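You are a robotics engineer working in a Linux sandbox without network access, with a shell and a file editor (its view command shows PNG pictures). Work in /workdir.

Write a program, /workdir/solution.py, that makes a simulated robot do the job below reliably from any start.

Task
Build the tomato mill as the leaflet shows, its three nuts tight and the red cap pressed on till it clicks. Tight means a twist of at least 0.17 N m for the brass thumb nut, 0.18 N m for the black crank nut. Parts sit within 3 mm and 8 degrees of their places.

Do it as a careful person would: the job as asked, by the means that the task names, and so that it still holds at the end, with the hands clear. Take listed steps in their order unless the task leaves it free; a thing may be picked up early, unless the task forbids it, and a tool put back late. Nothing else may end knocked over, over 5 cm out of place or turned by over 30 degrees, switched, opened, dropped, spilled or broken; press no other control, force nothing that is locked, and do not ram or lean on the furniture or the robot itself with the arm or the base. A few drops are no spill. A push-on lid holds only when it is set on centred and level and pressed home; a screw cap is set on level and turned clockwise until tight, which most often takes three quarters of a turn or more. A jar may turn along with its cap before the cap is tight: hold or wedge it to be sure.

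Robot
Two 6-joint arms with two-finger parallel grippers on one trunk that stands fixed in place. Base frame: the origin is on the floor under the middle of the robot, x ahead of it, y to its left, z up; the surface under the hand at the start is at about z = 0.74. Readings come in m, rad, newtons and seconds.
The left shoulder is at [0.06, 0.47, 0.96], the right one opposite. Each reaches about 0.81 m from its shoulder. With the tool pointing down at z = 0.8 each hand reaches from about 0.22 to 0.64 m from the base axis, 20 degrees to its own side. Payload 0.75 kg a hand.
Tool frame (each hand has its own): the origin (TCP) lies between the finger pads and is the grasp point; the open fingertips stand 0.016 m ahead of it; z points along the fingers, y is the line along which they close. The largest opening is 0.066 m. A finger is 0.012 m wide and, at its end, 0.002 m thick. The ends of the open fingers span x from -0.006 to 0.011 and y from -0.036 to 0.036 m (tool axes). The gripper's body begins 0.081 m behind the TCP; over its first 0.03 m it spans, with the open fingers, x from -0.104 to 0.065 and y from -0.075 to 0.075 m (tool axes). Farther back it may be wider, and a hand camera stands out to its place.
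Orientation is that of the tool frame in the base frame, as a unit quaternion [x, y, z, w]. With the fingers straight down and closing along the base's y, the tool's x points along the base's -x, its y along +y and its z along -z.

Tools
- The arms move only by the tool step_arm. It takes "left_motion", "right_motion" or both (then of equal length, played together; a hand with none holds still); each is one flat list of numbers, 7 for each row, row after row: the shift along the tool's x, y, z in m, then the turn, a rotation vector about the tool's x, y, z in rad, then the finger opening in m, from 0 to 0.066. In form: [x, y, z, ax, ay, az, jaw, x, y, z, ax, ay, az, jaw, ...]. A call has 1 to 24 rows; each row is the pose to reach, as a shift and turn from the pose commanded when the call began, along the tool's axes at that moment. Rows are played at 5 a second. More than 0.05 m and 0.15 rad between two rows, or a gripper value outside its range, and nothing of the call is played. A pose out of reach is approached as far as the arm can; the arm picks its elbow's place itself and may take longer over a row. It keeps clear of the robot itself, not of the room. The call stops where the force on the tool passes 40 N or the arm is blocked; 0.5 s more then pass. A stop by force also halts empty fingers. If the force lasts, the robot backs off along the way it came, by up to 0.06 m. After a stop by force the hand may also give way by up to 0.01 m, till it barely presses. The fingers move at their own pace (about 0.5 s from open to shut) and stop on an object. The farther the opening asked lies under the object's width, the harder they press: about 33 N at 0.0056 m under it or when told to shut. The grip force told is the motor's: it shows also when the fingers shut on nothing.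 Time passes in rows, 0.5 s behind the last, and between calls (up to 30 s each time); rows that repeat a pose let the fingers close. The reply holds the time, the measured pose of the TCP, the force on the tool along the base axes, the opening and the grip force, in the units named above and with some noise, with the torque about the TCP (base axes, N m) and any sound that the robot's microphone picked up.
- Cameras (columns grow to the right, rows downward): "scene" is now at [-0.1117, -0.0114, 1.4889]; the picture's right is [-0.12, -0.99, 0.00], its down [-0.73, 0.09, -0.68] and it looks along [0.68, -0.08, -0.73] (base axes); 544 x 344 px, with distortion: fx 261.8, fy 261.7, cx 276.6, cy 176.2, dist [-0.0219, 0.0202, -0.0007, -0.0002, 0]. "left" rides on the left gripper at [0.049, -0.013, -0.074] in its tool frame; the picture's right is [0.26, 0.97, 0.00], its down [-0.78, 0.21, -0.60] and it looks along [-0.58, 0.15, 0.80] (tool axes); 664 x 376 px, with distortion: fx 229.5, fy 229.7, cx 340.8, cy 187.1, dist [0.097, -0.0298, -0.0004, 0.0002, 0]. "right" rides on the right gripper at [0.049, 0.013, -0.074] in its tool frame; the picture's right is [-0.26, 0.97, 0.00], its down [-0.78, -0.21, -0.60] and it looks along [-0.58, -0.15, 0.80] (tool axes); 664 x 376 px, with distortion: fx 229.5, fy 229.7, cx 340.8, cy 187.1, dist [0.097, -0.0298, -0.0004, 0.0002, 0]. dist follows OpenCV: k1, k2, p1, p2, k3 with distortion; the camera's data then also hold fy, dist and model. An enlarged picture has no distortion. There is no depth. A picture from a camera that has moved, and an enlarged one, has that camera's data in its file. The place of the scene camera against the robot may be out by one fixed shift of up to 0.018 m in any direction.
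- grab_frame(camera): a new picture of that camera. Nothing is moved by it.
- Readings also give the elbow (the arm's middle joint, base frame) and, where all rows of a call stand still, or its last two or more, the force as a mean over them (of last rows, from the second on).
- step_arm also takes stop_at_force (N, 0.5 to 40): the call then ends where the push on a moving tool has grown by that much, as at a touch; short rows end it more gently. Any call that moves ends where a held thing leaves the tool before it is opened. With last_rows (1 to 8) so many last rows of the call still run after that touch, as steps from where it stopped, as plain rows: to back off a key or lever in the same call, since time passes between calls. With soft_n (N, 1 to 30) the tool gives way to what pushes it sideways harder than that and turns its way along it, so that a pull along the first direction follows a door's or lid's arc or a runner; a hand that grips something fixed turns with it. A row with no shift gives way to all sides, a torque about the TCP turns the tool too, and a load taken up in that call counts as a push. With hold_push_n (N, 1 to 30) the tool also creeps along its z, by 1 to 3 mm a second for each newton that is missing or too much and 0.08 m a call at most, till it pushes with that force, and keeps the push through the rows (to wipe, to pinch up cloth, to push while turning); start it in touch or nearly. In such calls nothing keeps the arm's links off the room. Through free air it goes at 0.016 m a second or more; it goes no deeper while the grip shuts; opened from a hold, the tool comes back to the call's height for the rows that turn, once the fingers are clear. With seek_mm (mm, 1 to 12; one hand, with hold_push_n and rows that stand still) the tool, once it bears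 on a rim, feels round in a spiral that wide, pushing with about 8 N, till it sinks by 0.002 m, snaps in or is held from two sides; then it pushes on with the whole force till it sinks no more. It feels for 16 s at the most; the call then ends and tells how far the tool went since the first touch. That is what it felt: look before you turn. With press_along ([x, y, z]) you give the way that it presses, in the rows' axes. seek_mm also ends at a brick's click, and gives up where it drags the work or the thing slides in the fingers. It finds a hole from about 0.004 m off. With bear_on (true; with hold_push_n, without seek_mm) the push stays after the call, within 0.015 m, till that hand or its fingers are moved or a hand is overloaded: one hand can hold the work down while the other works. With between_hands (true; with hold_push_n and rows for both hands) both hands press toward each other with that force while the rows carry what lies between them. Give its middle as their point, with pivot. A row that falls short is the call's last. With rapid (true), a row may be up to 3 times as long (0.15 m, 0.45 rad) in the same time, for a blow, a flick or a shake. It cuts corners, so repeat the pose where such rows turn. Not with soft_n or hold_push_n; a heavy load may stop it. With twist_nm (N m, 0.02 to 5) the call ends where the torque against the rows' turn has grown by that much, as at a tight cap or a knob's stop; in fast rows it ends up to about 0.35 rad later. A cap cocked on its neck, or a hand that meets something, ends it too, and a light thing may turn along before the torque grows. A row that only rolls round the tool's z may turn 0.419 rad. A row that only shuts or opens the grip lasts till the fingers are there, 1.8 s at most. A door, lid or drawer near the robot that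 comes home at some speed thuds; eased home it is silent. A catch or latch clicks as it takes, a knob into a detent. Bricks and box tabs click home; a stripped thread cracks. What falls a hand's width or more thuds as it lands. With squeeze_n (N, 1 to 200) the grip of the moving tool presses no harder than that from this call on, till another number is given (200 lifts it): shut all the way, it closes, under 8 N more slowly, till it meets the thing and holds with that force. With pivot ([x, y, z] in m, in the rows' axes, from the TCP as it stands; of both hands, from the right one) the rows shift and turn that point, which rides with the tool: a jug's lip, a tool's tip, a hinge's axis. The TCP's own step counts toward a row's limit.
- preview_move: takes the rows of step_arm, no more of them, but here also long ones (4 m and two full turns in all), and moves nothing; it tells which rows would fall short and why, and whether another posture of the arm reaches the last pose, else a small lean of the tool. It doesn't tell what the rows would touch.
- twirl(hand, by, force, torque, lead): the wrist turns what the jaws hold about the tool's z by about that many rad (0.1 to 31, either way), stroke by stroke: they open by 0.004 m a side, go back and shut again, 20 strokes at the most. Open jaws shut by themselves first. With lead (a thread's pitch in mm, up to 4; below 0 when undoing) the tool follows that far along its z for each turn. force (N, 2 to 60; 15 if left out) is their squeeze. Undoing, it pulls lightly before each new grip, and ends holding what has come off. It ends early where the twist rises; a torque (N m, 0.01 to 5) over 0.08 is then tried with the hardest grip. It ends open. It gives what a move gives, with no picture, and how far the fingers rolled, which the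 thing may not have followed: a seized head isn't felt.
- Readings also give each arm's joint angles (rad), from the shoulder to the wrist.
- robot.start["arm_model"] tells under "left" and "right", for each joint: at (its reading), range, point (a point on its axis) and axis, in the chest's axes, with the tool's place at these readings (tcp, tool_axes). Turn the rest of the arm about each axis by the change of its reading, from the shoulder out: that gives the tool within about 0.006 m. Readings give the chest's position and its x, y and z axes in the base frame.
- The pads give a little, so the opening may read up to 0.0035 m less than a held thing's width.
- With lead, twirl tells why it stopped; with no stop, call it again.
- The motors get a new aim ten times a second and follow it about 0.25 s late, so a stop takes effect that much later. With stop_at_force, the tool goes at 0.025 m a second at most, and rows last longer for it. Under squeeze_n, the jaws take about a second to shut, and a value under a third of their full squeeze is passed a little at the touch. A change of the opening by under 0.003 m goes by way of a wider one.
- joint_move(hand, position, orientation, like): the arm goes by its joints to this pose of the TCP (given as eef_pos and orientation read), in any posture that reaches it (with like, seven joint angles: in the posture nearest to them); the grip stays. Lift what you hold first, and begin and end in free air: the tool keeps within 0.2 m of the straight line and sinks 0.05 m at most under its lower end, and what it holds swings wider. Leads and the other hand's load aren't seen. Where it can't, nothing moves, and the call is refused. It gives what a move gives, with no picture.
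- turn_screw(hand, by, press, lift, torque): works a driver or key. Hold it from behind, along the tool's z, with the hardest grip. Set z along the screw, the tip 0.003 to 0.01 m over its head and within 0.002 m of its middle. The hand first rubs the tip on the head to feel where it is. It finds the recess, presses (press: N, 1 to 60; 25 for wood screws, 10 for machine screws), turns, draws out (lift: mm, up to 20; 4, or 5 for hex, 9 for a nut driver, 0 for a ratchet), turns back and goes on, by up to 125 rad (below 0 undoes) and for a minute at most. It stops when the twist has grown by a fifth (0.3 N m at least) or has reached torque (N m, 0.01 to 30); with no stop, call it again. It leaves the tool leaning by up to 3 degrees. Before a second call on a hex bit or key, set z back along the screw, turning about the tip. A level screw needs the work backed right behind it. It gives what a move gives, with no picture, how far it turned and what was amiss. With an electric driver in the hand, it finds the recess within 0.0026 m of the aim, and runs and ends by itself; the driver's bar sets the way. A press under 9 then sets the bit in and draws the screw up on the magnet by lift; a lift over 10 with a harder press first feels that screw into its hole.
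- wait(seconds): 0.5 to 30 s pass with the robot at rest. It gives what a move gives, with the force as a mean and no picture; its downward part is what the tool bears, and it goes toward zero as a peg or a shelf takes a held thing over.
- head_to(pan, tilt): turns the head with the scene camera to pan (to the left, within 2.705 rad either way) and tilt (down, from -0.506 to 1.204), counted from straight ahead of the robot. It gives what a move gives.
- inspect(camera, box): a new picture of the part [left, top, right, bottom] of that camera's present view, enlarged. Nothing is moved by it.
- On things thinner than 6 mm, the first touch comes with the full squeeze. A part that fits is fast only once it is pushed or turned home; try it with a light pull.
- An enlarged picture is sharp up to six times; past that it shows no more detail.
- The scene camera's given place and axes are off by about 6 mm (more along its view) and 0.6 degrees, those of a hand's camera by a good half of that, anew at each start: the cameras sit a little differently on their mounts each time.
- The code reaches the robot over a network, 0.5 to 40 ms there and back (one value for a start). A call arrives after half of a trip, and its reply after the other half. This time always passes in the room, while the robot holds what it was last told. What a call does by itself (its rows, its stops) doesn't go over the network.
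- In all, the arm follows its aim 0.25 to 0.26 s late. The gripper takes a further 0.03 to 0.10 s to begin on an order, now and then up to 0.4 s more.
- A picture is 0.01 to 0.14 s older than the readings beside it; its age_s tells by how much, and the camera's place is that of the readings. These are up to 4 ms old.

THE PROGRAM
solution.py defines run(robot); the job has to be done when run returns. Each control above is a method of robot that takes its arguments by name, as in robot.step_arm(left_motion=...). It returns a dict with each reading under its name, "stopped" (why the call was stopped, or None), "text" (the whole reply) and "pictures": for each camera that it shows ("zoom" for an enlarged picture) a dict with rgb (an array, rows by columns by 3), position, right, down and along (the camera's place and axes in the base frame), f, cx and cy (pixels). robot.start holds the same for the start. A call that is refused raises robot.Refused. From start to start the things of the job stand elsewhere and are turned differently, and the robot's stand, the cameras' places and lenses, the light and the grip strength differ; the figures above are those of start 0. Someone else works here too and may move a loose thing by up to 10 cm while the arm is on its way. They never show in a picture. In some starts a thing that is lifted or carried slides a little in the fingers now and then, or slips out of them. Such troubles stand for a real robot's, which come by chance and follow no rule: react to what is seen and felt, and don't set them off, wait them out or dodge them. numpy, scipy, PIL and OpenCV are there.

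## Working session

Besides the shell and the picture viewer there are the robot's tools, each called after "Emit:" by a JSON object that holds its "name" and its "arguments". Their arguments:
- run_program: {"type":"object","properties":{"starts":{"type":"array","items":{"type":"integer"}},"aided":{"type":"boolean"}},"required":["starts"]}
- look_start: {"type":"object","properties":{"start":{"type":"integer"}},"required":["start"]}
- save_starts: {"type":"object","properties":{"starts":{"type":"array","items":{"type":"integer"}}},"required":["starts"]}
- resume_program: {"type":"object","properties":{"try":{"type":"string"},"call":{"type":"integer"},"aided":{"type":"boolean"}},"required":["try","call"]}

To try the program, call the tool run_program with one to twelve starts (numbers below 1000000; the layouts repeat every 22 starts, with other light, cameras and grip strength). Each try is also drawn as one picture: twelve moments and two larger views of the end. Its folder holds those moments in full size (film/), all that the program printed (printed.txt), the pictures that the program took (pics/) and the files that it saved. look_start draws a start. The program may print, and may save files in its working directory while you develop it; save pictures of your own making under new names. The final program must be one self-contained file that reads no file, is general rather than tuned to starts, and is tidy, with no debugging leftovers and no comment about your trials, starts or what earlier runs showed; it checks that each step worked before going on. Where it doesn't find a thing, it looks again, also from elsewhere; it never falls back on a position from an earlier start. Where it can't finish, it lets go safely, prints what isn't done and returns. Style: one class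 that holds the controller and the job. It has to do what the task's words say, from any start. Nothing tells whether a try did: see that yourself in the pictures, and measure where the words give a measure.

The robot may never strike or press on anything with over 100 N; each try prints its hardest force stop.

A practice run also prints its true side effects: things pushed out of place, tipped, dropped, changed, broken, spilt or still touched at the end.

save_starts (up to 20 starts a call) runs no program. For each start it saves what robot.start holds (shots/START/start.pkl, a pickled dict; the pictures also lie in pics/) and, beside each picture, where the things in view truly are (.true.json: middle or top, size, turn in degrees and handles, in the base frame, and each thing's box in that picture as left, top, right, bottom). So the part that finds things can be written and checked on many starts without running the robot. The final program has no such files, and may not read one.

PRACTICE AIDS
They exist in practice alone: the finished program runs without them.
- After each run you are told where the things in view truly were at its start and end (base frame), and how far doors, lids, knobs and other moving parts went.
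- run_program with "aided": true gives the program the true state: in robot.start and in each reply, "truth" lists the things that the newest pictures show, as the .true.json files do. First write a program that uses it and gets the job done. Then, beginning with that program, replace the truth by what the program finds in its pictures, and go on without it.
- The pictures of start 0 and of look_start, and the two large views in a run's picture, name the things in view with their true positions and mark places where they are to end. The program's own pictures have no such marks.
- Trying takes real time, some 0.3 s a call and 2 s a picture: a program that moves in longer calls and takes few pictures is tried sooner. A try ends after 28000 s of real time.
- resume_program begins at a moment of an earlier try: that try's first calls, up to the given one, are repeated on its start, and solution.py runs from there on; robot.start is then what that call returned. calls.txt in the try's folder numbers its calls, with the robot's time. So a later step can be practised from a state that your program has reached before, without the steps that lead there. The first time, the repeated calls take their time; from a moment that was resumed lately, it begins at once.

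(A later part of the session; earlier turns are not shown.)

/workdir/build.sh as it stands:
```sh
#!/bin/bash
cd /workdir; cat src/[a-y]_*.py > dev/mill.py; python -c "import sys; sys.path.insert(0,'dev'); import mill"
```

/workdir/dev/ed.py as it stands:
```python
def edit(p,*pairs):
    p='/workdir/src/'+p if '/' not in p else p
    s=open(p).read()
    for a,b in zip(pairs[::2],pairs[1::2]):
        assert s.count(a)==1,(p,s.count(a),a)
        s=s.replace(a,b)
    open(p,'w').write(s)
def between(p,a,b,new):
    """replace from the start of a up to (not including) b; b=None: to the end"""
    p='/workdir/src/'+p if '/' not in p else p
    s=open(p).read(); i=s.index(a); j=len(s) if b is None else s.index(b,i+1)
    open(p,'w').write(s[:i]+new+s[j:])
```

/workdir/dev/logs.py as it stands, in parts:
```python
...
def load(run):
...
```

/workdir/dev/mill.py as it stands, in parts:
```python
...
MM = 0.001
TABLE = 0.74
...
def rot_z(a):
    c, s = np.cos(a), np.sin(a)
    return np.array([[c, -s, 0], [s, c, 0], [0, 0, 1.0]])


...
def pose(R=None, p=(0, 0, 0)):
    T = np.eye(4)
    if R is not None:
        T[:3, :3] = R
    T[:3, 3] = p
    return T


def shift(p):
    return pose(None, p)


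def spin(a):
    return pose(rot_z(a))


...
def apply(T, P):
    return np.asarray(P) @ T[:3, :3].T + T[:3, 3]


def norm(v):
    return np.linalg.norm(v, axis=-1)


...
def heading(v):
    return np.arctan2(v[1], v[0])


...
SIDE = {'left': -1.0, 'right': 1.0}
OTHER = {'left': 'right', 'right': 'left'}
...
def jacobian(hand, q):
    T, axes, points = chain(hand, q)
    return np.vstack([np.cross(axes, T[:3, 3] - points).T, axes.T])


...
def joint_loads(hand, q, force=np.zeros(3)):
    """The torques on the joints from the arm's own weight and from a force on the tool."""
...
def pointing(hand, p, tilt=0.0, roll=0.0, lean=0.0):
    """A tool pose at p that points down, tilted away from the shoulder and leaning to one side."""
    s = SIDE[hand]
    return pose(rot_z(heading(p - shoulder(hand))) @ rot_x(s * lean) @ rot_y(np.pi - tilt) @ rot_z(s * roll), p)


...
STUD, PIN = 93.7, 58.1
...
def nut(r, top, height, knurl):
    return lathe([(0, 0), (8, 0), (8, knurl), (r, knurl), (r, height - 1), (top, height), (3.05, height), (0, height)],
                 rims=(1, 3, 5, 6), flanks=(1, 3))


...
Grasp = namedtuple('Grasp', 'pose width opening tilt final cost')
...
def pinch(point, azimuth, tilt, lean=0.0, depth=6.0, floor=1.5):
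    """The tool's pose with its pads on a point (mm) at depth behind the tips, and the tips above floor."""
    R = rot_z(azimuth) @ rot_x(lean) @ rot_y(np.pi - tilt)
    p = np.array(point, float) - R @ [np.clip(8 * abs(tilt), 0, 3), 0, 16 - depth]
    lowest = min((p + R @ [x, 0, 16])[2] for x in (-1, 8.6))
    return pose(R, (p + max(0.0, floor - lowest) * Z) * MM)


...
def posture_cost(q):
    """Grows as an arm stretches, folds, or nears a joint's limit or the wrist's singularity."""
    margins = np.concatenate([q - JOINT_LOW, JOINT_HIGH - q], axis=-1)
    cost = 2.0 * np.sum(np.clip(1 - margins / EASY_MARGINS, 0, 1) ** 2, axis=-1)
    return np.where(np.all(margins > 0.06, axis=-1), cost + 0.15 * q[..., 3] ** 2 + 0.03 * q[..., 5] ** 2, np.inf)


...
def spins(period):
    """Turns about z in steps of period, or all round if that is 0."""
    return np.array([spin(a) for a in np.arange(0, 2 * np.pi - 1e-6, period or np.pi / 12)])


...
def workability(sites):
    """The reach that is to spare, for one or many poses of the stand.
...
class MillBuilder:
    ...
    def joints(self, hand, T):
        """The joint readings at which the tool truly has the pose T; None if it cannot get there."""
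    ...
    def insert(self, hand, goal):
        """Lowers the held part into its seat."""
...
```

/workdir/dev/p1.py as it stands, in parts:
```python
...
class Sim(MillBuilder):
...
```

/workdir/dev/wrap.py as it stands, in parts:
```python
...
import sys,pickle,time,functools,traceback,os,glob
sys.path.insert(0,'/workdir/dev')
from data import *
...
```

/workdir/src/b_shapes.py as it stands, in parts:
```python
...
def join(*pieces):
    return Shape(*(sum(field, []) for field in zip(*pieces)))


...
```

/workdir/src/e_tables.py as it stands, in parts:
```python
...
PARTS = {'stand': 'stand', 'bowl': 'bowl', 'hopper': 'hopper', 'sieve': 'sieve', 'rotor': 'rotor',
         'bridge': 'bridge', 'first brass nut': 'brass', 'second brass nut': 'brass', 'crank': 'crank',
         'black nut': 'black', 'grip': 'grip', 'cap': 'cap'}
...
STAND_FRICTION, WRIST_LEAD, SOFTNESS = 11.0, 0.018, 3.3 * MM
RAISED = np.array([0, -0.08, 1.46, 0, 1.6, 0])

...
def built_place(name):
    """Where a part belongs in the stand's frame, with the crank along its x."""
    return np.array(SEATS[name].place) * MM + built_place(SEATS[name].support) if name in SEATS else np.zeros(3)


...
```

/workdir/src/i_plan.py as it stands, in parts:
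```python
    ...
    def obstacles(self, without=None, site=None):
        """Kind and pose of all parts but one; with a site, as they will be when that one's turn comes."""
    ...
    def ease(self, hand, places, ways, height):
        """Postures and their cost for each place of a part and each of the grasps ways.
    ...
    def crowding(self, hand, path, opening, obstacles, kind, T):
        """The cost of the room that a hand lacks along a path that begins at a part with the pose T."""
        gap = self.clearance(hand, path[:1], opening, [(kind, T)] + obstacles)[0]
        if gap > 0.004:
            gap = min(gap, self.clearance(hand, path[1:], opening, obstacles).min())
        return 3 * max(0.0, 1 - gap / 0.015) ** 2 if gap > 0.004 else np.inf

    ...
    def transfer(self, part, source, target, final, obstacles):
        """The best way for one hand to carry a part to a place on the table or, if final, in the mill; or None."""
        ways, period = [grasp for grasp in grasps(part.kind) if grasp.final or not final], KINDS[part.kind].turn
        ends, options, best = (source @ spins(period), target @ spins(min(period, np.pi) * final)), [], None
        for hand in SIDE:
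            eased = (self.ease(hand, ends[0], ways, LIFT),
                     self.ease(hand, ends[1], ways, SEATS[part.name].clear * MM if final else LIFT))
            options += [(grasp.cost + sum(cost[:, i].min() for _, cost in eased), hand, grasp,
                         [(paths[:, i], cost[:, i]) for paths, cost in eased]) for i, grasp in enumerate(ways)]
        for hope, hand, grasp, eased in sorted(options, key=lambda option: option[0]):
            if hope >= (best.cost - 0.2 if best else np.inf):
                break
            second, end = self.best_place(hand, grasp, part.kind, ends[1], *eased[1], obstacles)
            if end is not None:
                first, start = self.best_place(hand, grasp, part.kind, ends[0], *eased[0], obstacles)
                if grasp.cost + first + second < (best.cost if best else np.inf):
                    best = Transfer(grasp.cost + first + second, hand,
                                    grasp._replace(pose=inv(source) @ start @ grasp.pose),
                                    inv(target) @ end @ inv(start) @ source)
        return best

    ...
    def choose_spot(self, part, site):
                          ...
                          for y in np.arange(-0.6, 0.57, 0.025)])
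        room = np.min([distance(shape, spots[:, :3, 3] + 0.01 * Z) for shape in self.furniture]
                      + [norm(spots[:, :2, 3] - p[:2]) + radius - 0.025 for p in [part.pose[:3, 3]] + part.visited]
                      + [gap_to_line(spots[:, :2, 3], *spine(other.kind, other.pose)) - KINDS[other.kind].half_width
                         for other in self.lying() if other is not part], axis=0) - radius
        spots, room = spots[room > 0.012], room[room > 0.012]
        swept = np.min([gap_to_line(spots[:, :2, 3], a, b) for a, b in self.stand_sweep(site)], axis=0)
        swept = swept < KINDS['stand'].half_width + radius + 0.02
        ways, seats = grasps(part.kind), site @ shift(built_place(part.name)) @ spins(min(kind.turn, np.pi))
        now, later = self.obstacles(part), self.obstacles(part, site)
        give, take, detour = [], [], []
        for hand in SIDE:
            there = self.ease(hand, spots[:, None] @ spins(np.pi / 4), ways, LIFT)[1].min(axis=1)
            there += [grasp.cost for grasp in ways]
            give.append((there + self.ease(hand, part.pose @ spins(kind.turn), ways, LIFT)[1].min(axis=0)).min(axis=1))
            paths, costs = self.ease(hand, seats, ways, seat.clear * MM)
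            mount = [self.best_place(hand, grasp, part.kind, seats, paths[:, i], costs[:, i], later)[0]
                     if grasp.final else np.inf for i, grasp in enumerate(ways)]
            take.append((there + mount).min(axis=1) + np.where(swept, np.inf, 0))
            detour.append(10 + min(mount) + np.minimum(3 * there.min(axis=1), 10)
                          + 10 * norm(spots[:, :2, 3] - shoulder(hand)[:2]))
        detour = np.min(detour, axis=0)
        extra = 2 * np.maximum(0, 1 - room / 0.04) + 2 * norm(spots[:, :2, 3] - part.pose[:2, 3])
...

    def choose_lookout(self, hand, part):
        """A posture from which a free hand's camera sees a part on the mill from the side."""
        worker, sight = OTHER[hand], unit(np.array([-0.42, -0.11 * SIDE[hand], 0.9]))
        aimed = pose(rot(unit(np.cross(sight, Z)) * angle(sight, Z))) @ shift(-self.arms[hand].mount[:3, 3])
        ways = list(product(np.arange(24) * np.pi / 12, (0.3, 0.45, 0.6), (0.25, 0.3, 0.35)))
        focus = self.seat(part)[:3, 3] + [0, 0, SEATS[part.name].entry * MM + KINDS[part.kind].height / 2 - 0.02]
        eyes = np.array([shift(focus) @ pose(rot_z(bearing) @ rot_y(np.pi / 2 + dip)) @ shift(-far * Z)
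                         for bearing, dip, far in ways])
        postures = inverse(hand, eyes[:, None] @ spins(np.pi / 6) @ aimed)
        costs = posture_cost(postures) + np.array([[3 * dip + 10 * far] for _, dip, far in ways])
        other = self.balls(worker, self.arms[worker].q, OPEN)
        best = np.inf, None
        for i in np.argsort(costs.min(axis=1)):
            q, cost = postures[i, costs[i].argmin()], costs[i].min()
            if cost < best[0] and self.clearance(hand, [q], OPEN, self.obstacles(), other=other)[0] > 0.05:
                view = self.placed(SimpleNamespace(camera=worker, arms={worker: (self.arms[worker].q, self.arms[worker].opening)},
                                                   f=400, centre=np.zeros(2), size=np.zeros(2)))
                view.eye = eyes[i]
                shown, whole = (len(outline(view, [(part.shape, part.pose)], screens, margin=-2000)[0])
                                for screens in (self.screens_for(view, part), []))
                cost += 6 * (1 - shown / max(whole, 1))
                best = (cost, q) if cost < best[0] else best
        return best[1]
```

```bash
cd /workdir; cat > dev/d1.py <<'E'
from wrap import *
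for run in ['021_start0','021_start3','021_start5','021_start18']:
  print(run)
  fs=sorted(glob.glob(f'runs/{run}/ck_*'))
  for f in fs[:9]:
    d,e=pickle.load(open(f,'rb')); T=d['parts']['stand'].pose
    posts=[(apply(T,[s*STUD*MM,0,0])[:2]*1000).round() for s in (1,-1)]
    site=[a for a in e['args'] if isinstance(a,np.ndarray)]
    print(f.split('ck_')[1][:22],posts,'%.1f'%np.degrees(heading(T[:,0])),'W %.0f'%(workability(T)*1000), [ (apply(site[0],[s*STUD*MM,0,0])[:2]*1000).round() for s in (1,-1)] if site else '')
E
python dev/d1.py; sed -n '140,162p' runs/021_start0/calls.txt | cut -c1-260
```

```text
021_start0
0049_survey.pkl [array([476.,   4.]), array([ 457., -182.])] 84.1 W -73 
0079_move_aside_bridge [array([476.,   4.]), array([ 457., -182.])] 84.1 W -73 [array([338.,  43.]), array([ 375., -141.])]
0098_move_aside_second [array([476.,   4.]), array([ 457., -182.])] 84.2 W -73 [array([338.,  43.]), array([ 375., -141.])]
0113_drag_stand.pkl [array([412.,  10.]), array([ 456., -172.])] 103.5 W -27 [array([338.,  43.]), array([ 375., -141.])]
0130_drag_stand.pkl [array([410.,  20.]), array([ 393., -166.])] 84.7 W -18 [array([338.,  43.]), array([ 375., -141.])]
0146_drag_stand.pkl [array([374.,  22.]), array([ 390., -165.])] 95.1 W 5 [array([338.,  43.]), array([ 375., -141.])]
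0160_drag_stand.pkl [array([374.,  21.]), array([ 391., -166.])] 95.1 W 4 [array([338.,  43.]), array([ 375., -141.])]
0178_drag_stand.pkl [array([374.,  21.]), array([ 391., -166.])] 95.2 W 4 [array([338.,  43.]), array([ 375., -141.])]
0192_drag_stand.pkl [array([374.,  21.]), array([ 391., -166.])] 95.2 W 4 [array([338.,  43.]), array([ 375., -141.])]
021_start3
0049_survey.pkl [array([461.,  92.]), array([445., -95.])] 84.9 W -60 
0071_move_aside_bridge [array([461.,  92.]), array([445., -95.])] 84.9 W -60 [array([305.,  33.]), array([441., -96.])]
0091_move_aside_bla [array([461.,  92.]), array([445., -95.])] 84.9 W -59 [array([305.,  33.]), array([441., -96.])]
0091_move_aside_second [array([461.,  92.]), array([445., -95.])] 84.9 W -59 [array([305.,  33.]), array([441., -96.])]
0114_drag_stand.pkl [array([395.,  82.]), array([443., -99.])] 104.8 W -33 [array([305.,  33.]), array([441., -96.])]
0133_move_aside_bla [array([396.,  82.]), array([443., -99.])] 104.8 W -33 [array([305.,  33.]), array([441., -96.])]
0152_drag_stand.pkl [array([326.,  52.]), array([439., -98.])] 127.0 W 1 [array([305.,  33.]), array([441., -96.])]
0167_drag_stand.pkl [array([320.,  46.]), array([440., -98.])] 129.4 W 5 [array([305.,  33.]), array([441., -96.])]
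0185_drag_stand.pkl [array([320.,  46.]), array([439., -98.])] 129.4 W 5 [array([305.,  33.]), array([441., -96.])]
021_start5
0049_survey.pkl [array([477., 129.]), array([473., -58.])] 88.5 W -49 
0072_move_aside_bridge [array([477., 129.]), array([472., -58.])] 88.5 W -49 [array([237.,  58.]), array([392., -47.])]
0091_move_aside_second [array([477., 129.]), array([473., -58.])] 88.5 W -49 [array([237.,  58.]), array([392., -47.])]
0111_drag_stand.pkl [array([402., 121.]), array([471., -54.])] 111.5 W -33 [array([237.,  58.]), array([392., -47.])]
0131_drag_stand.pkl [array([336., 102.]), array([460., -38.])] 131.7 W -37 [array([237.,  58.]), array([392., -47.])]
0146_drag_stand.pkl [array([292.,  84.]), array([442., -28.])] 143.1 W -32 [array([237.,  58.]), array([392., -47.])]
0160_drag_stand.pkl [array([274.,  73.]), array([435., -22.])] 149.5 W -32 [array([237.,  58.]), array([392., -47.])]
0176_drag_stand.pkl [array([266.,  75.]), array([423., -28.])] 146.5 W -19 [array([237.,  58.]), array([392., -47.])]
0191_drag_stand.pkl [array([267.,  75.]), array([423., -29.])] 146.4 W -20 [array([237.,  58.]), array([392., -47.])]
021_start18
0049_survey.pkl [array([402., 138.]), array([400., -49.])] 89.2 W 7 
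0079_move_aside_bla [array([402., 138.]), array([400., -49.])] 89.2 W 7 [array([371.,  76.]), array([ 331., -107.])]
0097_drag_stand.pkl [array([392.,  76.]), array([ 327., -100.])] 69.7 W 5 [array([371.,  76.]), array([ 331., -107.])]
0121_drag_stand.pkl [array([382.,  80.]), array([328., -99.])] 73.2 W 5 [array([371.,  76.]), array([ 331., -107.])]
0121_lay_out.pkl [array([382.,  80.]), array([328., -99.])] 73.2 W 5 
0143_fetch_bowl.pkl [array([382.,  81.]), array([328., -99.])] 73.2 W 5 
0152_approach.pkl [array([383.,  81.]), array([328., -99.])] 73.0 W 5 [array([-47., -81.]), array([47., 81.])]
0172_insert.pkl [array([383.,  81.]), array([328., -99.])] 73.0 W 5 
0176_mount_bowl.pkl [array([382.,  81.]), array([328., -99.])] 73.1 W 5 
140 219.3 s step_arm
141 220.3 s step_arm
142 224.2 s step_arm
143 225.4 s step_arm
144 226.7 s step_arm
145 229.1 s step_arm
146 229.1 s inspect
147 230.6 s step_arm
148 231.7 s step_arm
149 231.8 s inspect
150 232.0 s inspect
151 233.7 s step_arm
152 233.8 s inspect
153 235.1 s step_arm
154 236.5 s step_arm
155 237.4 s step_arm
156 240.0 s step_arm
157 241.1 s step_arm
158 242.1 s step_arm
159 244.4 s step_arm
160 244.4 s inspect
161 245.8 s step_arm
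162 246.8 s step_arm
```

```bash
cd /workdir; for r in 021_start0 021_start3 021_start5 021_start18 020_start18; do echo $r; ls -l --time-style=full-iso runs/$r | awk '{print $7,$9}' | sort | sed -n '2,3p;$p'; tail -1 runs/$r/calls.txt; grep -c inspect runs/$r/calls.txt; done; cat runs/021_start18/printed.txt | tail; ./lg 021_start18 | grep -v "see \|settle" | cut -c1-420 | tail -42
```

```text
021_start0
00:00:00.000000000 calls.txt
00:00:00.000000000 film.png
14:39:49.088516288 film
518 628.7 s inspect
142
021_start3
00:00:00.000000000 calls.txt
00:00:00.000000000 film.png
14:39:28.980515440 film
543 607.0 s inspect
144
021_start5
00:00:00.000000000 calls.txt
00:00:00.000000000 film.png
14:38:50.692513825 film
524 597.3 s inspect
142
021_start18
00:00:00.000000000 calls.txt
00:00:00.000000000 film.png
14:51:36.772546137 film
630 1003.8 s inspect
122
020_start18
00:00:00.000000000 calls.txt
00:00:00.000000000 film.png
14:18:17.736461821 film
517 680.0 s inspect
106
458  off [ 0.5 -1.1 0.2] tilt 0.5 yaw -0.3 F [-0.6 0.1 6.1] w 10.1
458  -> 0.0002
458  leave left 0.0288
462  LEFT rotor off [ 0.2 -0.8 0.1] tilt 0.1 yaw -1.5
462  mount bridge
462  fetch bridge
462  pick bridge left G(tilt -0.20)
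479  -> T(1.4 left G(tilt -0.20))
479  approach left [0. 0. 0.]
487  -> .
487  insert left .
491  sink 0.0199 1.5000
522  v0.1,-0.2,25.1 v-0.2,0.3,24.5 v-0.0,0.2,24.1 v0.8,-0.4,23.6 v0.3,0.4,23.0 0.2,0.5,23.0 0.2,0.6,23.0 0.3,0.1,21.2 0.0,0.3,21.3 v-0.1,0.3,21.4 -0.1,0.3,21.4 -0.1,0.3,21.4 -0.1,0.5,21.4 -0.6,-0.1,22.0 -0.3,0.5,21.6 0.2,0.5,21.6 0.1,-0.5,22.0 -0.1,-0.2,21.6 -0.3,0.0,21.6 -0.1,0.2,21.5 0.2,0.3,21.5 0.2,0.3,21.6 0.6,0.2,21.7 -0.0,0.5,21.7 -0.2,0.5,21.8 -0.5,0.7,21.8 -1.1,1.4,21.7 0.6,0.4,22.1 1.9,0.1,22.0 -0.1,-0.9,22
522  off [ 0.6 -0.9 22.6] tilt 1.0 yaw 0.3 F [ 1.6 -3.3 -0.5] w 23.4
522  -> 0.0226
528  sink 0.0199 1.5000
541  v0.6,0.2,23.2 v-0.2,-0.1,21.5 v-0.4,-0.4,20.5 v0.0,-0.0,18.4 v0.3,0.0,17.2 v0.8,-0.1,14.9 v1.0,0.1,12.2 v0.8,0.7,9.7 v1.1,0.4,7.2 v0.0,-0.3,3.7 v-0.1,-0.3,1.5 v0.0,-1.0,1.3 v0.4,-1.4,1.5
541  off [ 0.4 -1.4 1.5] tilt 0.8 yaw -0.2 F [ 0.6 -1.1 10.6] w 23.4
541  -> 0.0015
541  leave left 0.0420
545  LEFT bridge off [ 0.3 -1.5 1. ] tilt 0.2 yaw 0.0
545  fetch first brass nut
545  pick first brass nut left G(tilt 0.00)
566  -> T(0.3 left G(tilt 0.00))
566  approach left [0. 0. 0.]
574  -> .
580  sink 0.0103 1.5000
613  v1.3,1.2,12.6 -0.6,0.1,11.6 v-0.6,0.1,11.5 -0.1,-0.1,9.1 v0.2,-0.5,8.5 v-0.1,0.1,7.8 v0.1,-0.2,7.1 v0.2,-0.2,6.9 v0.2,-0.3,7.0 0.3,-0.3,6.9 0.2,-0.3,7.0 0.2,-0.3,7.0 0.2,-0.3,7.0 0.2,-0.3,7.0 0.2,-0.2,7.0 0.2,-0.2,7.0 0.2,-0.2,7.0 0.1,-0.2,7.0 0.1,-0.1,7.0 0.1,-0.0,6.9 0.1,-0.1,7.0 0.1,-0.2,7.1 0.1,-0.2,7.1 0.2,-0.2,7.0 0.1,-0.0,6.9 -0.0,-0.0,6.9 0.1,-0.0,6.9 -0.0,-0.0,6.9 0.1,-0.0,6.9 0.1,-0.0,6.9 -0.0,-0.0,6.9
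613  off [ 0. -0.1 7.1] tilt 0.3 yaw 29.9 F [-0.8 -0.1 5.2] w 23.4
613  -> 0.0071
615  off [ 0. -0.1 6.6] tilt 0.1 yaw 28.8 F [-0.8 -0.1 5.2] w 23.4 [ 0.88 0.53 1.28 -0.05 1.32 -0.23]
616  ! twirl {'hand': 'left', 'by': 6.3, 'force': 15, 'torque': 0.25, 'lead': 1.0} stopped: None | fingers rolled: 4.555 / strokes: 4
616  off [ 0.1 -1.2 4.6] tilt 5.2 yaw -43.3 F [-0.9 -0.6 1.5] w 65.8 [ 0.88 0.56 1.25 -0.06 1.36 -3.06]
616  clock: 763.1
619  ! twirl {'hand': 'left', 'by': 20, 'force': 15, 'torque': 0.25, 'lead': 1.0} stopped: None | fingers rolled: 5.934 / strokes: 3
619  off [ 4.3 -0.1 1.1] tilt 5.0 yaw -23.8 F [0.5 0.2 0.7] w 65.8 [ 0.88 0.57 1.24 -0.07 1.36 -2.72]
622  ! twirl {'hand': 'left', 'by': 31, 'force': 15, 'torque': 0.25, 'lead': 1.0} stopped: None | fingers rolled: 7.156 / strokes: 7
622  off [ 0.7 -0.9 -2. ] tilt 4.5 yaw -10.4 F [ 0.6 -0.9 0.6] w 37.4 [ 0.89 0.57 1.24 -0.07 1.36 -2.48]
625  ! twirl {'hand': 'left', 'by': 31, 'force': 15, 'torque': 0.25, 'lead': 1.0} stopped: the twist at the wrist rose to the torque asked for | fingers rolled: 8.168 / strokes: 6 / stopped: the twist at the wrist rose to the torque asked for
625  off [ 1.8 0.7 -14.1] tilt 3.2 yaw -17.6 F [ 1.2 -1.4 0.8] w 66.1 [ 0.89 0.58 1.27 -0.07 1.33 -1.03]
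628  ! twirl {'hand': 'left', 'by': 31, 'force': 15, 'torque': 0.25, 'lead': 1.0} stopped: the twist at the wrist rose to the torque asked for | fingers rolled: 0.087 / strokes: 2 / stopped: the twist at the wrist rose to the torque asked for
628  off [ 2.9 3. -14.2] tilt 3.4 yaw -25.8 F [ 1.7 -1.2 0. ] w 38.1 [ 0.88 0.58 1.27 -0.07 1.33 -1.18]
```

```bash
cd /workdir; ls runs/021_start18/pics | tail -24; sed -n '612,630p' runs/021_start18/calls.txt; cat mont.py | head -30
```

```text
661_zoom.json
661_zoom.png
662_zoom.json
662_zoom.png
665_zoom.json
665_zoom.png
666_zoom.json
666_zoom.png
669_zoom.json
669_zoom.png
670_zoom.json
670_zoom.png
673_zoom.json
673_zoom.png
674_zoom.json
674_zoom.png
677_zoom.json
677_zoom.png
678_zoom.json
678_zoom.png
680_zoom.json
680_zoom.png
681_zoom.json
681_zoom.png
612 696.8 s step_arm
613 697.6 s step_arm
614 697.6 s inspect
615 699.1 s inspect
616 763.1 s twirl
617 763.1 s inspect
618 763.2 s inspect
619 829.0 s twirl
620 829.0 s inspect
621 829.1 s inspect
622 891.2 s twirl
623 891.2 s inspect
624 891.3 s inspect
625 990.9 s twirl
626 991.0 s inspect
627 991.0 s inspect
628 1003.8 s twirl
629 1003.8 s inspect
630 1003.8 s inspect
import sys, cv2, numpy as np
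def mont(files, out, cols=2, scale=1.0, label=True):
    ims=[cv2.imread(f) if isinstance(f,str) else f for f in files]
    ims=[cv2.resize(i,None,fx=scale,fy=scale,interpolation=cv2.INTER_CUBIC if scale>1 else cv2.INTER_AREA) for i in ims]
    h=max(i.shape[0] for i in ims); w=max(i.shape[1] for i in ims)
    rows=(len(ims)+cols-1)//cols
    M=np.zeros((rows*h,cols*w,3),np.uint8)
    for k,i in enumerate(ims):
        y,x=k//cols*h,k%cols*w
        M[y:y+i.shape[0],x:x+i.shape[1]]=i
        if label and isinstance(files[k],str): cv2.putText(M,files[k].split('/')[-1][:-4],(x+3,y+12),0,0.4,(0,255,255),1)
    cv2.imwrite(out,M)
if __name__=='__main__':
    mont(sys.argv[4:],sys.argv[1],int(sys.argv[2]),float(sys.argv[3]))
```

```bash
cd /workdir; P=runs/021_start18/pics; python mont.py v/a.png 2 0.9 $P/665_zoom.png $P/666_zoom.png $P/673_zoom.png $P/674_zoom.png $P/677_zoom.png $P/678_zoom.png
```

```text
(no output)
```

View /workdir/v/a.png

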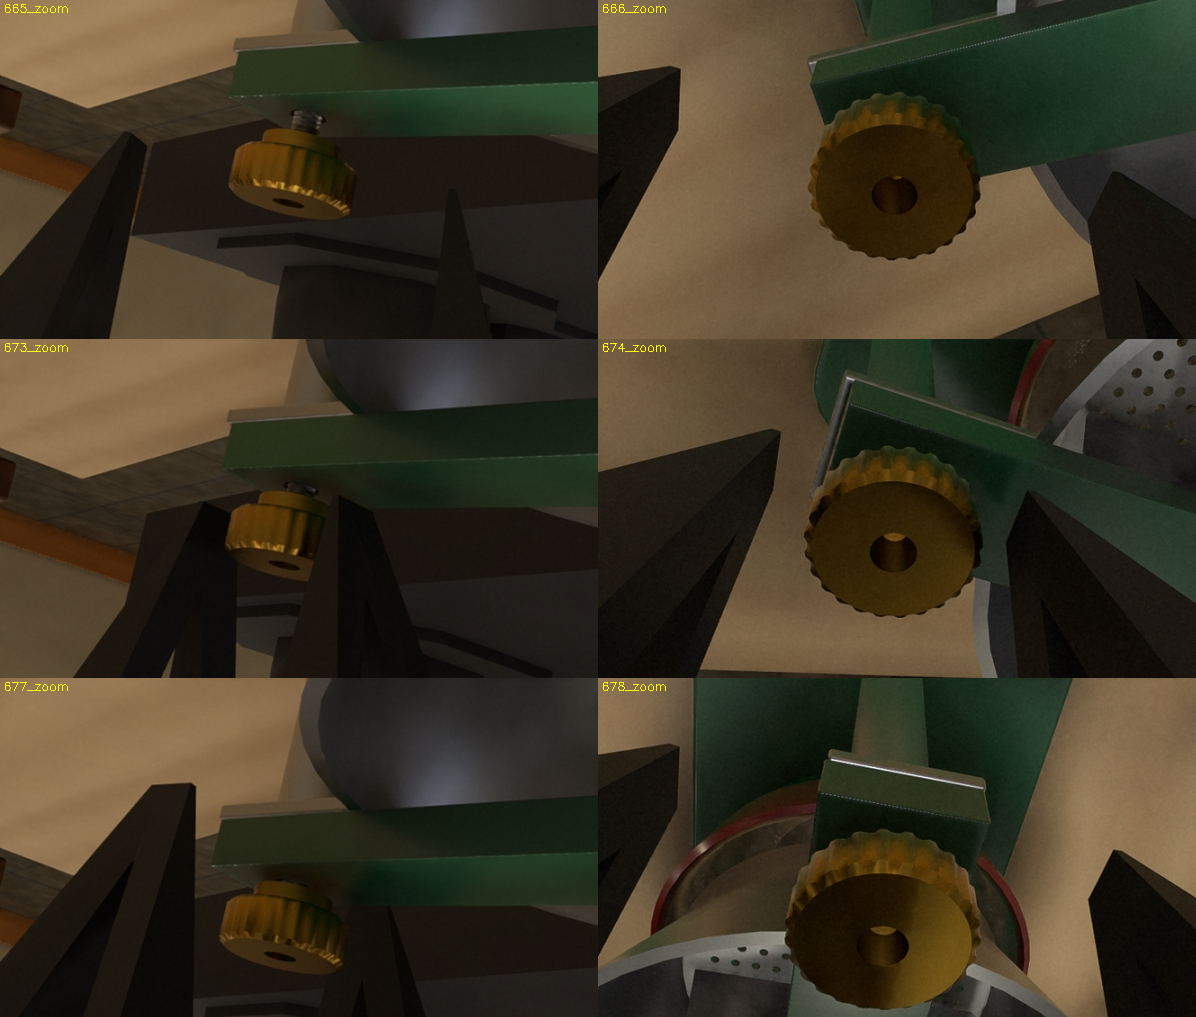

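```bash
cd /workdir; ./lg 021_start18 143 462 | grep -v "see \|settle\|->" | cut -c1-1100; cat dev/drv.py | head -50
```

```text
143  approach left [-0. -0. 0.]
152  insert left .
158  sink 0.0050 1.5000
172  v-0.1,1.2,9.3 v-0.1,1.5,8.3 v-0.1,1.2,7.4 -0.4,0.5,5.0 -0.5,0.7,4.7 0.5,1.6,4.6 0.6,-0.5,4.2 -0.1,0.5,3.8 v-0.2,0.8,3.1 v-0.2,0.7,2.8 v-0.1,0.2,1.5 v0.2,-0.9,0.7 v0.3,-1.4,0.3 v0.6,-1.6,0.7
172  off [ 0.6 -1.6 0.7] tilt 0.4 yaw -30.0 F [-2.6 3.6 8.1] w 4.9
172  leave left 0.0300
176  LEFT bowl off [ 0.8 -0.4 1.2] tilt 0.4 yaw -30.1
176  mount hopper
176  fetch hopper
176  pick hopper right G(tilt 0.00)
190  approach right [0. 0. 0.]
200  insert right .
208  sink 0.0228 1.5000
250  v0.9,-1.3,24.3 0.9,-1.4,24.3 0.9,-1.4,24.4 0.1,0.2,23.6 v0.1,0.2,23.6 v0.4,0.5,23.2 v0.3,0.8,23.1 v-0.7,0.1,22.1 -0.7,0.2,22.1 -0.2,0.6,21.9 -0.3,0.5,21.8 v-0.3,-0.1,21.8 0.0,0.5,22.2 v0.8,1.4,22.4 0.9,1.5,22.0 0.8,0.9,21.4 v0.2,0.3,21.0 0.1,0.4,20.8 0.1,0.4,20.7 -0.1,0.4,20.3 -0.1,0.4,20.1 -0.1,0.4,20.0 -0.1,0.3,19.9 v-0.1,0.3,19.7 0.5,0.7,19.8 -0.0,0.3,19.4 -0.5,-0.3,19.2 -0.5,-0.2,19.2 -0.2,0.3,18.8 -0.2,0.4,18.7 -0.2,0.4,18.6 -0.1,0.4,18.4 v0.0,0.8,18.1 -0.3,0.8,15.9 0.0,-0.6,16.1 0.0,-1.1,16.1 0.1,-1.2,14.9 v0.3,1.2,13.8 0.3,1.2,13.5 0.3,1.3,13.4 0.4,1.1,13.4 0.4,1.2,13.4
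250  off [ 0.4 1.2 13.4] tilt 0.8 yaw 0.2 F [-0.8 -2.9 -0.7] w 3.2
254  sink 0.0228 1.5000
290  v0.3,0.6,28.5 v0.5,0.5,28.5 v0.6,1.1,28.5 v0.3,0.2,26.6 v0.3,-0.9,26.0 0.3,-0.4,26.0 -0.2,0.5,25.1 v-1.1,0.9,23.3 -1.3,-0.9,23.3 0.3,-0.9,24.3 0.6,0.8,24.5 0.6,1.0,24.5 0.6,1.3,24.5 -0.9,-0.3,23.8 -0.9,0.8,23.6 -0.9,0.7,23.6 v-0.8,1.3,23.5 -0.7,1.3,23.5 0.7,-0.1,22.3 v0.3,-1.5,22.2 0.3,-1.5,22.3 0.8,0.7,22.3 0.8,0.7,22.4 -0.2,1.1,21.8 -0.2,1.1,21.8 -0.2,1.1,21.8 -0.2,1.1,21.9 -0.2,1.2,22.0 -0.2,1.2,22.0 -0.6,-0.0,21.7 -0.5,-0.5,23.8 -0.4,0.3,23.9 -0.4,0.3,23.9 0.3,1.3,23.2 0.1,-0.1,22.6 0.2,1.0,22.6
290  off [ 0.2 1. 22.6] tilt 0.7 yaw 0.4 F [-0.3 0.7 -1.4] w 3.2
294  sink 0.0228 1.5000
315  v1.2,0.5,27.3 v1.4,0.7,25.8 v1.0,0.2,24.6 0.5,-0.8,23.6 0.3,-0.7,23.4 0.3,-0.7,23.2 0.3,-0.8,23.1 0.2,-0.4,22.4 v0.2,-0.3,22.2 v0.2,-0.2,22.0 v0.1,0.3,21.7 v0.7,0.4,20.1 v0.2,-0.2,19.0 v-1.6,-0.0,12.4 v-1.2,0.1,9.9 v-0.8,-0.2,6.9 v-0.7,-0.4,4.4 v-0.5,-0.0,1.2 v-0.4,0.1,-0.1 v-0.3,0.0,-1.4 v0.8,0.4,-2.3
315  off [ 0.8 0.4 -2.3] tilt 0.6 yaw 0.1 F [-2.5 -1.1 5.9] w 3.2
315  leave right 0.0290
319  LEFT hopper off [0.6 0.5 0.4] tilt 0.1 yaw -0.3
319  mount sieve
319  fetch sieve
319  pick sieve left G(tilt -0.20)
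341  approach left [0. 0. 0.]
349  insert left .
356  sink 0.0090 1.5000
373  v4.4,0.8,14.8 v2.6,1.5,12.4 v2.7,1.5,11.1 3.0,0.9,10.8 2.0,1.8,9.4 2.0,1.7,9.2 1.8,1.7,9.0 1.8,-0.4,8.7 0.1,-0.0,8.0 v-0.6,0.3,7.7 v0.3,-0.6,6.5 v-0.6,0.9,3.6 v0.1,-0.3,0.9 v0.9,-1.2,1.2 v0.5,-0.5,-1.0 v1.0,-1.1,-1.1 v0.9,-1.0,-1.1
373  off [ 0.9 -1. -1.1] tilt 0.4 yaw 0.1 F [ 1.5 0.2 11.2] w 15.4
373  leave left 0.0340
377  LEFT sieve off [0.6 0.2 0.9] tilt 2.6 yaw -1.3
377  mount rotor
377  fetch rotor
377  pick rotor left G(tilt 0.30)
391  approach left [0. 0. 0.]
398  insert left .
403  sink 0.0160 1.5000
442  v-0.5,0.2,18.2 v-0.3,0.6,17.6 0.1,1.1,17.8 0.2,1.1,18.0 0.5,1.0,18.3 -0.8,0.5,18.2 -0.7,0.3,18.6 -0.1,-0.6,20.2 v0.1,-0.7,20.5 v0.6,-1.9,20.6 0.9,-1.6,20.0 v1.7,1.4,18.0 1.6,1.4,18.1 -1.0,0.6,17.6 v1.1,0.4,17.9 1.0,0.4,18.0 1.1,0.4,18.0 -0.9,-0.3,17.7 -0.7,-0.8,17.6 1.1,0.2,18.0 0.7,0.1,17.1 v0.8,0.3,16.9 0.8,0.4,16.7 -1.3,1.3,16.3 -1.3,0.3,16.3 0.1,-0.5,16.6 0.1,-0.5,16.6 0.1,-0.4,16.6 -0.7,1.9,16.3 0.2,0.2,16.9 1.4,-0.9,17.1 -0.6,-0.8,16.6 0.5,0.5,16.6 0.5,1.1,16.5 0.5,0.9,16.7 0.2,0.8,16.6 0.2,0.7,16.7 0.6,-2.9,17.0 0.2,-1.0,16.7
442  off [ 0.2 -1. 16.7] tilt 1.1 yaw -0.1 F [ 2. -1.7 -1.3] w 10.1
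448  sink 0.0160 1.5000
458  v1.8,2.0,16.8 -1.4,2.7,12.3 v-0.5,0.3,12.7 v-0.3,-0.4,11.8 v0.1,-0.6,9.4 v0.7,-0.2,7.0 v0.2,0.2,3.3 v0.4,-0.5,1.6 v0.4,-1.1,0.2 v0.5,-1.1,0.2
458  off [ 0.5 -1.1 0.2] tilt 0.5 yaw -0.3 F [-0.6 0.1 6.1] w 10.1
458  leave left 0.0288
462  LEFT rotor off [ 0.2 -0.8 0.1] tilt 0.1 yaw -1.5
462  mount bridge
462  fetch bridge
462  pick bridge left G(tilt -0.20)
import numpy as np, pickle, time
from kin import *
class Drv:
    def __init__(s,robot):
        s.robot=robot; s.r=robot.start; s.q={h:read_q(s.r,h) for h in SIDE}; s.jaw={h:0.066 for h in SIDE}; s.log=[]; s.n=0
    def rec(s,r,tag):
        s.r=r; s.log.append(dict(tag=tag,cmd={h:s.q[h].copy() for h in SIDE},r={k:v for k,v in r.items() if k not in('pictures','text')})); s.n+=1
        return r
    def jm(s,h,T):
        q=ik(h,T); T=fk(h,q)
        r=s.robot.joint_move(hand=h,position=T[:3,3].tolist(),orientation=Rotation.from_matrix(T[:3,:3]).as_quat().tolist(),like=np.insert(q,2,0).tolist())
        s.q[h]=q; return s.rec(r,'jm')
    def rows(s,h,qs,tag='rows',**k):
        for i in range(0,len(qs),24):
            T0=inv(fk(h,s.q[h])); rows=[]
            for q in qs[i:i+24]:
                D=T0@fk(h,q); rows+=[*D[:3,3],*rotvec(D[:3,:3]),s.jaw[h]]
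            r=s.robot.step_arm(**{h+'_motion':[float(x) for x in rows]},**k); s.q[h]=np.array(q); s.rec(r,tag)
            if r['stopped']: print('STOP',r['stopped']); break
        return r
    def line(s,h,T,step=0.04,hold=0,**k):
        T0=fk(h,s.q[h]); w=rotvec(T0[:3,:3].T@T[:3,:3]); d=T[:3,3]-T0[:3,3]
        n=int(max(1,np.ceil(np.linalg.norm(d)/step),np.ceil(np.linalg.norm(w)/0.13)))
        qs=[];q=s.q[h]
        for i in range(1,n+1):
            q=ik(h,pose(T0[:3,:3]@rot(w*i/n),T0[:3,3]+d*i/n),q[5]); qs.append(q)
        return s.rows(h,qs+[q]*hold,**k)
    def joint(s,h,q1,hold=0,**k):
        q0=s.q[h]; n=1
        while True:
            qs=[q0+(q1-q0)*i/n for i in range(n+1)]; Ts=[fk(h,q) for q in qs]
            if all(np.linalg.norm(a[:3,3]-b[:3,3])<0.045 and np.linalg.norm(rotvec(a[:3,:3].T@b[:3,:3]))<0.14 for a,b in zip(Ts,Ts[1:])): break
            n+=1
        return s.rows(h,qs[1:]+[q1]*hold,**k)
    def pic(s,cam,box=None,tag=''):
        if box is None: box=[0,0,664,376] if cam!='scene' else [0,0,544,344]
        r=s.robot.inspect(camera=cam,box=[int(round(b)) for b in box]); s.n+=1
        p=r['pictures']['zoom']
        s.log.append(dict(tag='pic',name=tag,cam=cam,n=s.n,box=box,pic={k:v for k,v in p.items() if k!='rgb'},truth=r.get('truth')))
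        return p
    def zoom(s,cam,p,P,rad,tag=''):
        W,H=(664,376) if cam!='scene' else (544,344)
        b=s.robot.start['pictures'][cam]
        d=np.array(P)-p['position']; z=d@p['along']; u,v=b['cx']+b['f']*(d@p['right'])/z,b['cy']+b['f']*(d@p['down'])/z
        hh=min(H/2,max(H/12,b['f']*rad/z)); w=hh*W/H
        u=np.clip(u,w,W-w); v=np.clip(v,hh,H-hh)
        return s.pic(cam,[u-w,v-hh,u+w,v+hh],tag)
    def save(s): pickle.dump(s.log,open('log.pkl','wb'))
```

```bash
cd /workdir; ls runs/*/log.pkl; cat > dev/d2.py <<'E'
from data import *
for f in sorted(glob.glob('runs/*/log.pkl')):
    L=pickle.load(open(f,'rb')); 
    if not isinstance(L,list): continue
    for h in SIDE:
        E=[];TT=[];G=[];last=None
        for e in L:
            if not isinstance(e,dict) or 'cmd' not in e or e['r'].get('stopped'): continue
            r=e['r']; q=np.delete(np.array(r[h+'_joint angles']),2); c=e['cmd'][h]
            if last is not None and np.abs(c-last).max()<1e-6: continue
            last=c
            W=np.r_[r[h+'_contact_force'],r[h+'_ft_torque']]; E.append(c-q); TT.append(jacobian(h,q).T@W); G.append(joint_loads(h,q))
        if len(E)<25: continue
        E,TT,G=map(np.array,(E,TT,G)); out=[]
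        for j in range(6):
            A=np.c_[E[:,j],G[:,j],np.ones(len(E))]; x=np.linalg.lstsq(A,TT[:,j],rcond=None)[0]; res=TT[:,j]-A@x
            out.append('kp %.0f g %.2f c %.2f res %.2f sd %.2f'%(-x[0],x[1],x[2],res.std(),TT[:,j].std()))
        print(f,h,len(E)); print('   '+'\n   '.join(out))
E
python dev/d2.py | head -80
```

```text
runs/006_start0/log.pkl
runs/006_start10/log.pkl
runs/006_start3/log.pkl
runs/006_start8/log.pkl
runs/007_start16/log.pkl
runs/007_start18/log.pkl
runs/008_start0/log.pkl
runs/008_start5/log.pkl
runs/009_start0/log.pkl
runs/010_start0/log.pkl
runs/012_start0/log.pkl
runs/013_start0/log.pkl
runs/007_start16/log.pkl left 33
   kp 12 g 0.00 c 0.02 res 0.25 sd 0.26
   kp 26 g 0.06 c -0.50 res 0.53 sd 0.63
   kp 42 g -0.02 c -0.30 res 0.62 sd 0.86
   kp -18 g 0.44 c 0.03 res 0.17 sd 0.19
   kp -43 g -0.08 c 0.03 res 0.52 sd 0.60
   kp 2 g -5.36 c -0.01 res 0.03 sd 0.04
runs/007_start18/log.pkl left 33
   kp -0 g 0.00 c -0.05 res 0.28 sd 0.28
   kp 48 g 0.02 c -0.34 res 0.50 sd 0.66
   kp 52 g 0.32 c -1.36 res 0.78 sd 1.03
   kp -26 g 0.54 c 0.04 res 0.21 sd 0.24
   kp 11 g 0.36 c 0.05 res 0.54 sd 0.56
   kp 2 g 2.73 c 0.00 res 0.03 sd 0.04
runs/007_start18/log.pkl right 26
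   kp -7 g 0.00 c -0.12 res 0.22 sd 0.23
   kp 19 g 0.04 c -0.27 res 0.60 sd 0.64
   kp 55 g 0.30 c -1.33 res 0.68 sd 1.00
   kp 6 g 0.05 c 0.01 res 0.10 sd 0.10
   kp -29 g 1.22 c 0.11 res 0.63 sd 0.66
   kp 3 g -0.94 c 0.01 res 0.04 sd 0.04
runs/009_start0/log.pkl right 44
   kp -7 g 0.00 c -0.18 res 0.92 sd 0.92
   kp -2 g 0.11 c -0.54 res 0.49 sd 0.57
   kp 4 g 0.25 c -0.85 res 1.17 sd 1.18
   kp 0 g 10.37 c -0.23 res 0.20 sd 0.24
   kp 0 g -0.06 c -0.03 res 0.67 sd 0.67
   kp -1 g 13.65 c -0.03 res 0.26 sd 0.27
runs/010_start0/log.pkl right 53
   kp 28 g 0.00 c 0.07 res 0.25 sd 0.29
   kp 27 g -0.80 c 4.70 res 1.78 sd 2.04
   kp 168 g 0.39 c -2.40 res 1.23 sd 2.64
   kp -2 g 6.59 c -0.10 res 0.12 sd 0.15
   kp 6 g -3.27 c 0.96 res 0.85 sd 1.06
   kp 3 g 65.53 c -0.08 res 0.07 sd 0.13
runs/012_start0/log.pkl right 111
   kp 25 g 0.00 c -0.03 res 0.23 sd 0.24
   kp 2 g -0.42 c 2.28 res 0.31 sd 0.31
   kp 52 g -2.43 c 7.76 res 0.40 sd 0.45
   kp 9 g -2.20 c 0.06 res 0.11 sd 0.12
   kp 39 g -0.18 c -0.04 res 0.20 sd 0.22
   kp 5 g -5.30 c 0.01 res 0.03 sd 0.03
runs/013_start0/log.pkl right 101
   kp 25 g 0.00 c 0.02 res 0.21 sd 0.22
   kp 18 g -0.11 c 0.36 res 0.30 sd 0.30
   kp 29 g 0.60 c -2.38 res 0.48 sd 0.49
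   kp 9 g -0.97 c 0.08 res 0.09 sd 0.09
   kp 54 g 0.80 c -0.23 res 0.19 sd 0.24
   kp 1 g 3.75 c 0.04 res 0.02 sd 0.02
```

```bash
cd /workdir; grep -h "!" runs/0{17,18,19,20,21}*/log.txt | cut -c1-300 | head -20; cat dev/pp.sh 2>/dev/null || cat pp.sh; python - <<'E'
import pickle
d=pickle.load(open('shots/0/start.pkl','rb')); print(d.keys()); print(d['text'][:1500])
for j in d['arm_model']['right']['joints'] if 'joints' in d['arm_model']['right'] else []: print(j)
E
```

```text
 616  763.1 ! twirl {'hand': 'left', 'by': 6.3, 'force': 15, 'torque': 0.25, 'lead': 1.0} stopped: None | fingers rolled: 4.555 / strokes: 4
 619  829.0 ! twirl {'hand': 'left', 'by': 20, 'force': 15, 'torque': 0.25, 'lead': 1.0} stopped: None | fingers rolled: 5.934 / strokes: 3
 622  891.2 ! twirl {'hand': 'left', 'by': 31, 'force': 15, 'torque': 0.25, 'lead': 1.0} stopped: None | fingers rolled: 7.156 / strokes: 7
 625  990.9 ! twirl {'hand': 'left', 'by': 31, 'force': 15, 'torque': 0.25, 'lead': 1.0} stopped: the twist at the wrist rose to the torque asked for | fingers rolled: 8.168 / strokes: 6 / stopped: the twist at the wrist rose to the torque asked for
 628 1003.8 ! twirl {'hand': 'left', 'by': 31, 'force': 15, 'torque': 0.25, 'lead': 1.0} stopped: the twist at the wrist rose to the torque asked for | fingers rolled: 0.087 / strokes: 2 / stopped: the twist at the wrist rose to the torque asked for
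export OMP_NUM_THREADS=1 OPENBLAS_NUM_THREADS=1
(python p1.py 0 1 2 3 4 5 6 7 8 9 > /tmp/a.txt 2>&1 & python p1.py 10 11 12 13 14 15 16 17 18 19 >/tmp/b.txt 2>&1; wait); cat /tmp/a.txt /tmp/b.txt
dict_keys(['stopped', 'text', 'clock', 'left_eef_pos', 'left_orientation', 'left_contact_force', 'left_ft_torque', 'left_opening', 'left_grip_force', 'left_joint angles', 'left_elbow', 'right_eef_pos', 'right_orientation', 'right_contact_force', 'right_ft_torque', 'right_opening', 'right_grip_force', 'right_joint angles', 'right_elbow', 'chest position', 'chest axes', 'head pan, tilt', 'pictures', 'arm_model'])
clock: 0.0
left_eef_pos: [0.2748, 0.091, 1.0637]
left_orientation: [0.003, 1.0, 0.009, -0.005]
left_contact_force: [-0.3, 0.4, -1.3]
left_ft_torque: [0.0, 0.04, -0.01]
left_opening: 0.066
left_grip_force: 0.1
left_joint angles: [1.056, 0.284, 0.0, 1.178, 0.002, 1.7, 1.049]
left_elbow: [0.1299, 0.3469, 1.2312]
right_eef_pos: [0.2638, -0.1195, 1.0863]
right_orientation: [-0.002, 1.0, -0.01, -0.004]
right_contact_force: [-0.1, -0.7, 0.0]
right_ft_torque: [0.0, 0.01, -0.01]
right_opening: 0.066
right_grip_force: 0.1
right_joint angles: [1.045, 0.182, 0.0, 1.251, -0.002, 1.731, 1.04]
right_elbow: [0.1171, -0.3731, 1.2441]
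chest position: [0.0, -0.0001, 0.96]
chest axes: [[1.0, 0.0, 0.0], [0.0, 1.0, 0.0], [0.0, 0.0, 1.0]]
head pan, tilt: [-0.12, 0.819]grep: runs/019*/log.txt: No such file or directory
```

```bash
cd /workdir; cp -r src /tmp/src_bak2; cat > /tmp/e.py <<'E'
import sys; sys.path.insert(0,'/workdir/dev')
from ed import *
edit('i_plan.py','''    def choose_lookout(self, hand, part):''','''    def swept(self, hand, q):
        """An arm's balls for each of the rolls through which it can turn a nut."""
        return np.array([self.balls(hand, np.r_[q[:5], SIDE[hand] * roll], NUT_OPENING) for roll in ROLLS])

    def choose_hold(self, worker, q):
        """A grasp on the crank's pin for the other hand, and the rolls that it leaves to the worker at q."""
        hand, crank, swept = OTHER[worker], self.parts['crank'], self.swept(worker, q)
        ways = [Grasp(pinch((PIN, 0, 28), azimuth, tilt, depth=10) @ spin(flip), 0.0089, 0.028, tilt, False, 0)
                for azimuth, tilt, flip in product(np.arange(36) * np.pi / 18, np.arange(0.8, 1.6, 0.12), (0, np.pi))]
        paths, costs = self.ease(hand, crank.pose, ways, 0)
        best = np.inf, None
        for i in np.argsort(costs):
            if costs[i] + 3 >= best[0]:
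                break
            balls = np.vstack([self.balls(hand, posture, ways[i].opening) for posture in paths[i, :2]])
            gaps = (norm(swept[:, :, None, :3] - balls[:, :3]) - swept[..., 3:] - balls[:, 3]).min(axis=(1, 2))
            blocked = np.r_[-1, np.flatnonzero(gaps < 0.014), len(ROLLS)]
            k = np.diff(blocked).argmax()
            free = ROLLS[blocked[k] + 1:blocked[k + 1]]
            if len(free) > 5:
                cost = costs[i] + 16 / np.ptp(free) + self.crowding(
                    hand, paths[i, :2], ways[i].opening, self.obstacles(crank), 'crank', crank.pose)
                best = (cost, (ways[i], free[[0, -1]])) if cost < best[0] else best
        self.dbg = best[0]
        return best[1]

    def choose_lookout(self, hand, part):''',
"target @ spins(min(period, np.pi) * final)","target @ spins(period * final)",
"@ spins(min(kind.turn, np.pi))","@ spins(kind.turn)")
edit('e_tables.py',"RAISED = ","ROLLS, NUT_OPENING = np.linspace(-2.7, 2.7, 19), 0.038\nRAISED = ")
E
python /tmp/e.py; ./build.sh; cat > dev/h2.py <<'E'
from p1 import *
m=Sim(0); 
for p in m.parts.values(): p.pose=None
for (x,y,a) in [(382,-72,95),(355,-10,73),(380,-26,129),(345,23,146),(315,5,146),(400,45,89),(356,-49,101),(300,0,90),(420,120,60),(450,-150,90),(470,200,110),(330,-40,40)]:
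    site=pose(rot_z(np.radians(a)),[x*MM,y*MM,TABLE]); out='%s W%.0f'%((x,y,a),workability(site)*1000)
    for n in list(PARTS)[:9]: m.parts[n].pose=site@shift(built_place(n))
    for w in SIDE:
        q=m.joints(w,pointing(w,apply(site,built_place('black nut'))+0.0205*Z))
        if q is None or posture_cost(q)>9: continue
        for flip in (0,np.pi):
            m.parts['crank'].pose=C=site@shift(built_place('crank'))@spin(flip); t=time.time()
            r=m.choose_hold(w,q); out+=' | %s %s '%(w[0],'away' if C[1,0]*SIDE[w]>0 else 'own ')+('none' if r is None else 'c%.1f t%.1f %s'%(m.dbg,r[0].tilt,r[1].round(1)))
    print(out,'%.1fs'%(time.time()-t))
E
cd dev; python h2.py
```

```text
(382, -72, 95) W4 | r away c4.1 t1.4 [-2.7  2.7] | r own  none 1.0s
(355, -10, 73) W6 | l own  none | l away c6.5 t1.2 [-2.7  0. ] | r away c3.4 t1.4 [-2.7  2.7] | r own  none 1.6s
(380, -26, 129) W5 | r away c5.6 t1.2 [-0.9  2.7] | r own  none 1.3s
(345, 23, 146) W-19 | l own  c4.5 t1.2 [-2.7  1.8] | l away c5.2 t1.4 [-2.7  2.7] | r away c4.3 t1.4 [-2.7  2.4] | r own  none 1.7s
(315, 5, 146) W14 | l own  c3.7 t1.3 [-2.7  2.1] | l away c3.5 t1.4 [-2.7  2.7] | r away c4.1 t1.4 [-2.7  2.4] | r own  none 1.6s
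(400, 45, 89) W8 | l own  none | l away c3.7 t1.4 [-2.7  2.7] 1.3s
(356, -49, 101) W37 | r away c5.6 t1.4 [-2.7  2.7] | r own  none 1.2s
(300, 0, 90) W24 | l own  none | l away c4.4 t1.4 [-2.7  2.7] | r away c4.4 t1.4 [-2.7  2.7] | r own  none 1.7s
(420, 120, 60) W9 | l own  none | l away c5.8 t1.2 [-2.7  0.6] 1.4s
(450, -150, 90) W-32 | r away c3.6 t1.4 [-2.7  2.7] | r own  none 0.1s
(470, 200, 110) W-85 | l own  none | l away c12.1 t1.4 [0.  1.5] 0.3s
(330, -40, 40) W-13 | r away c3.5 t1.4 [-2.7  2.7] | r own  c10.4 t1.2 [-0.3  1.5] 1.6s
```

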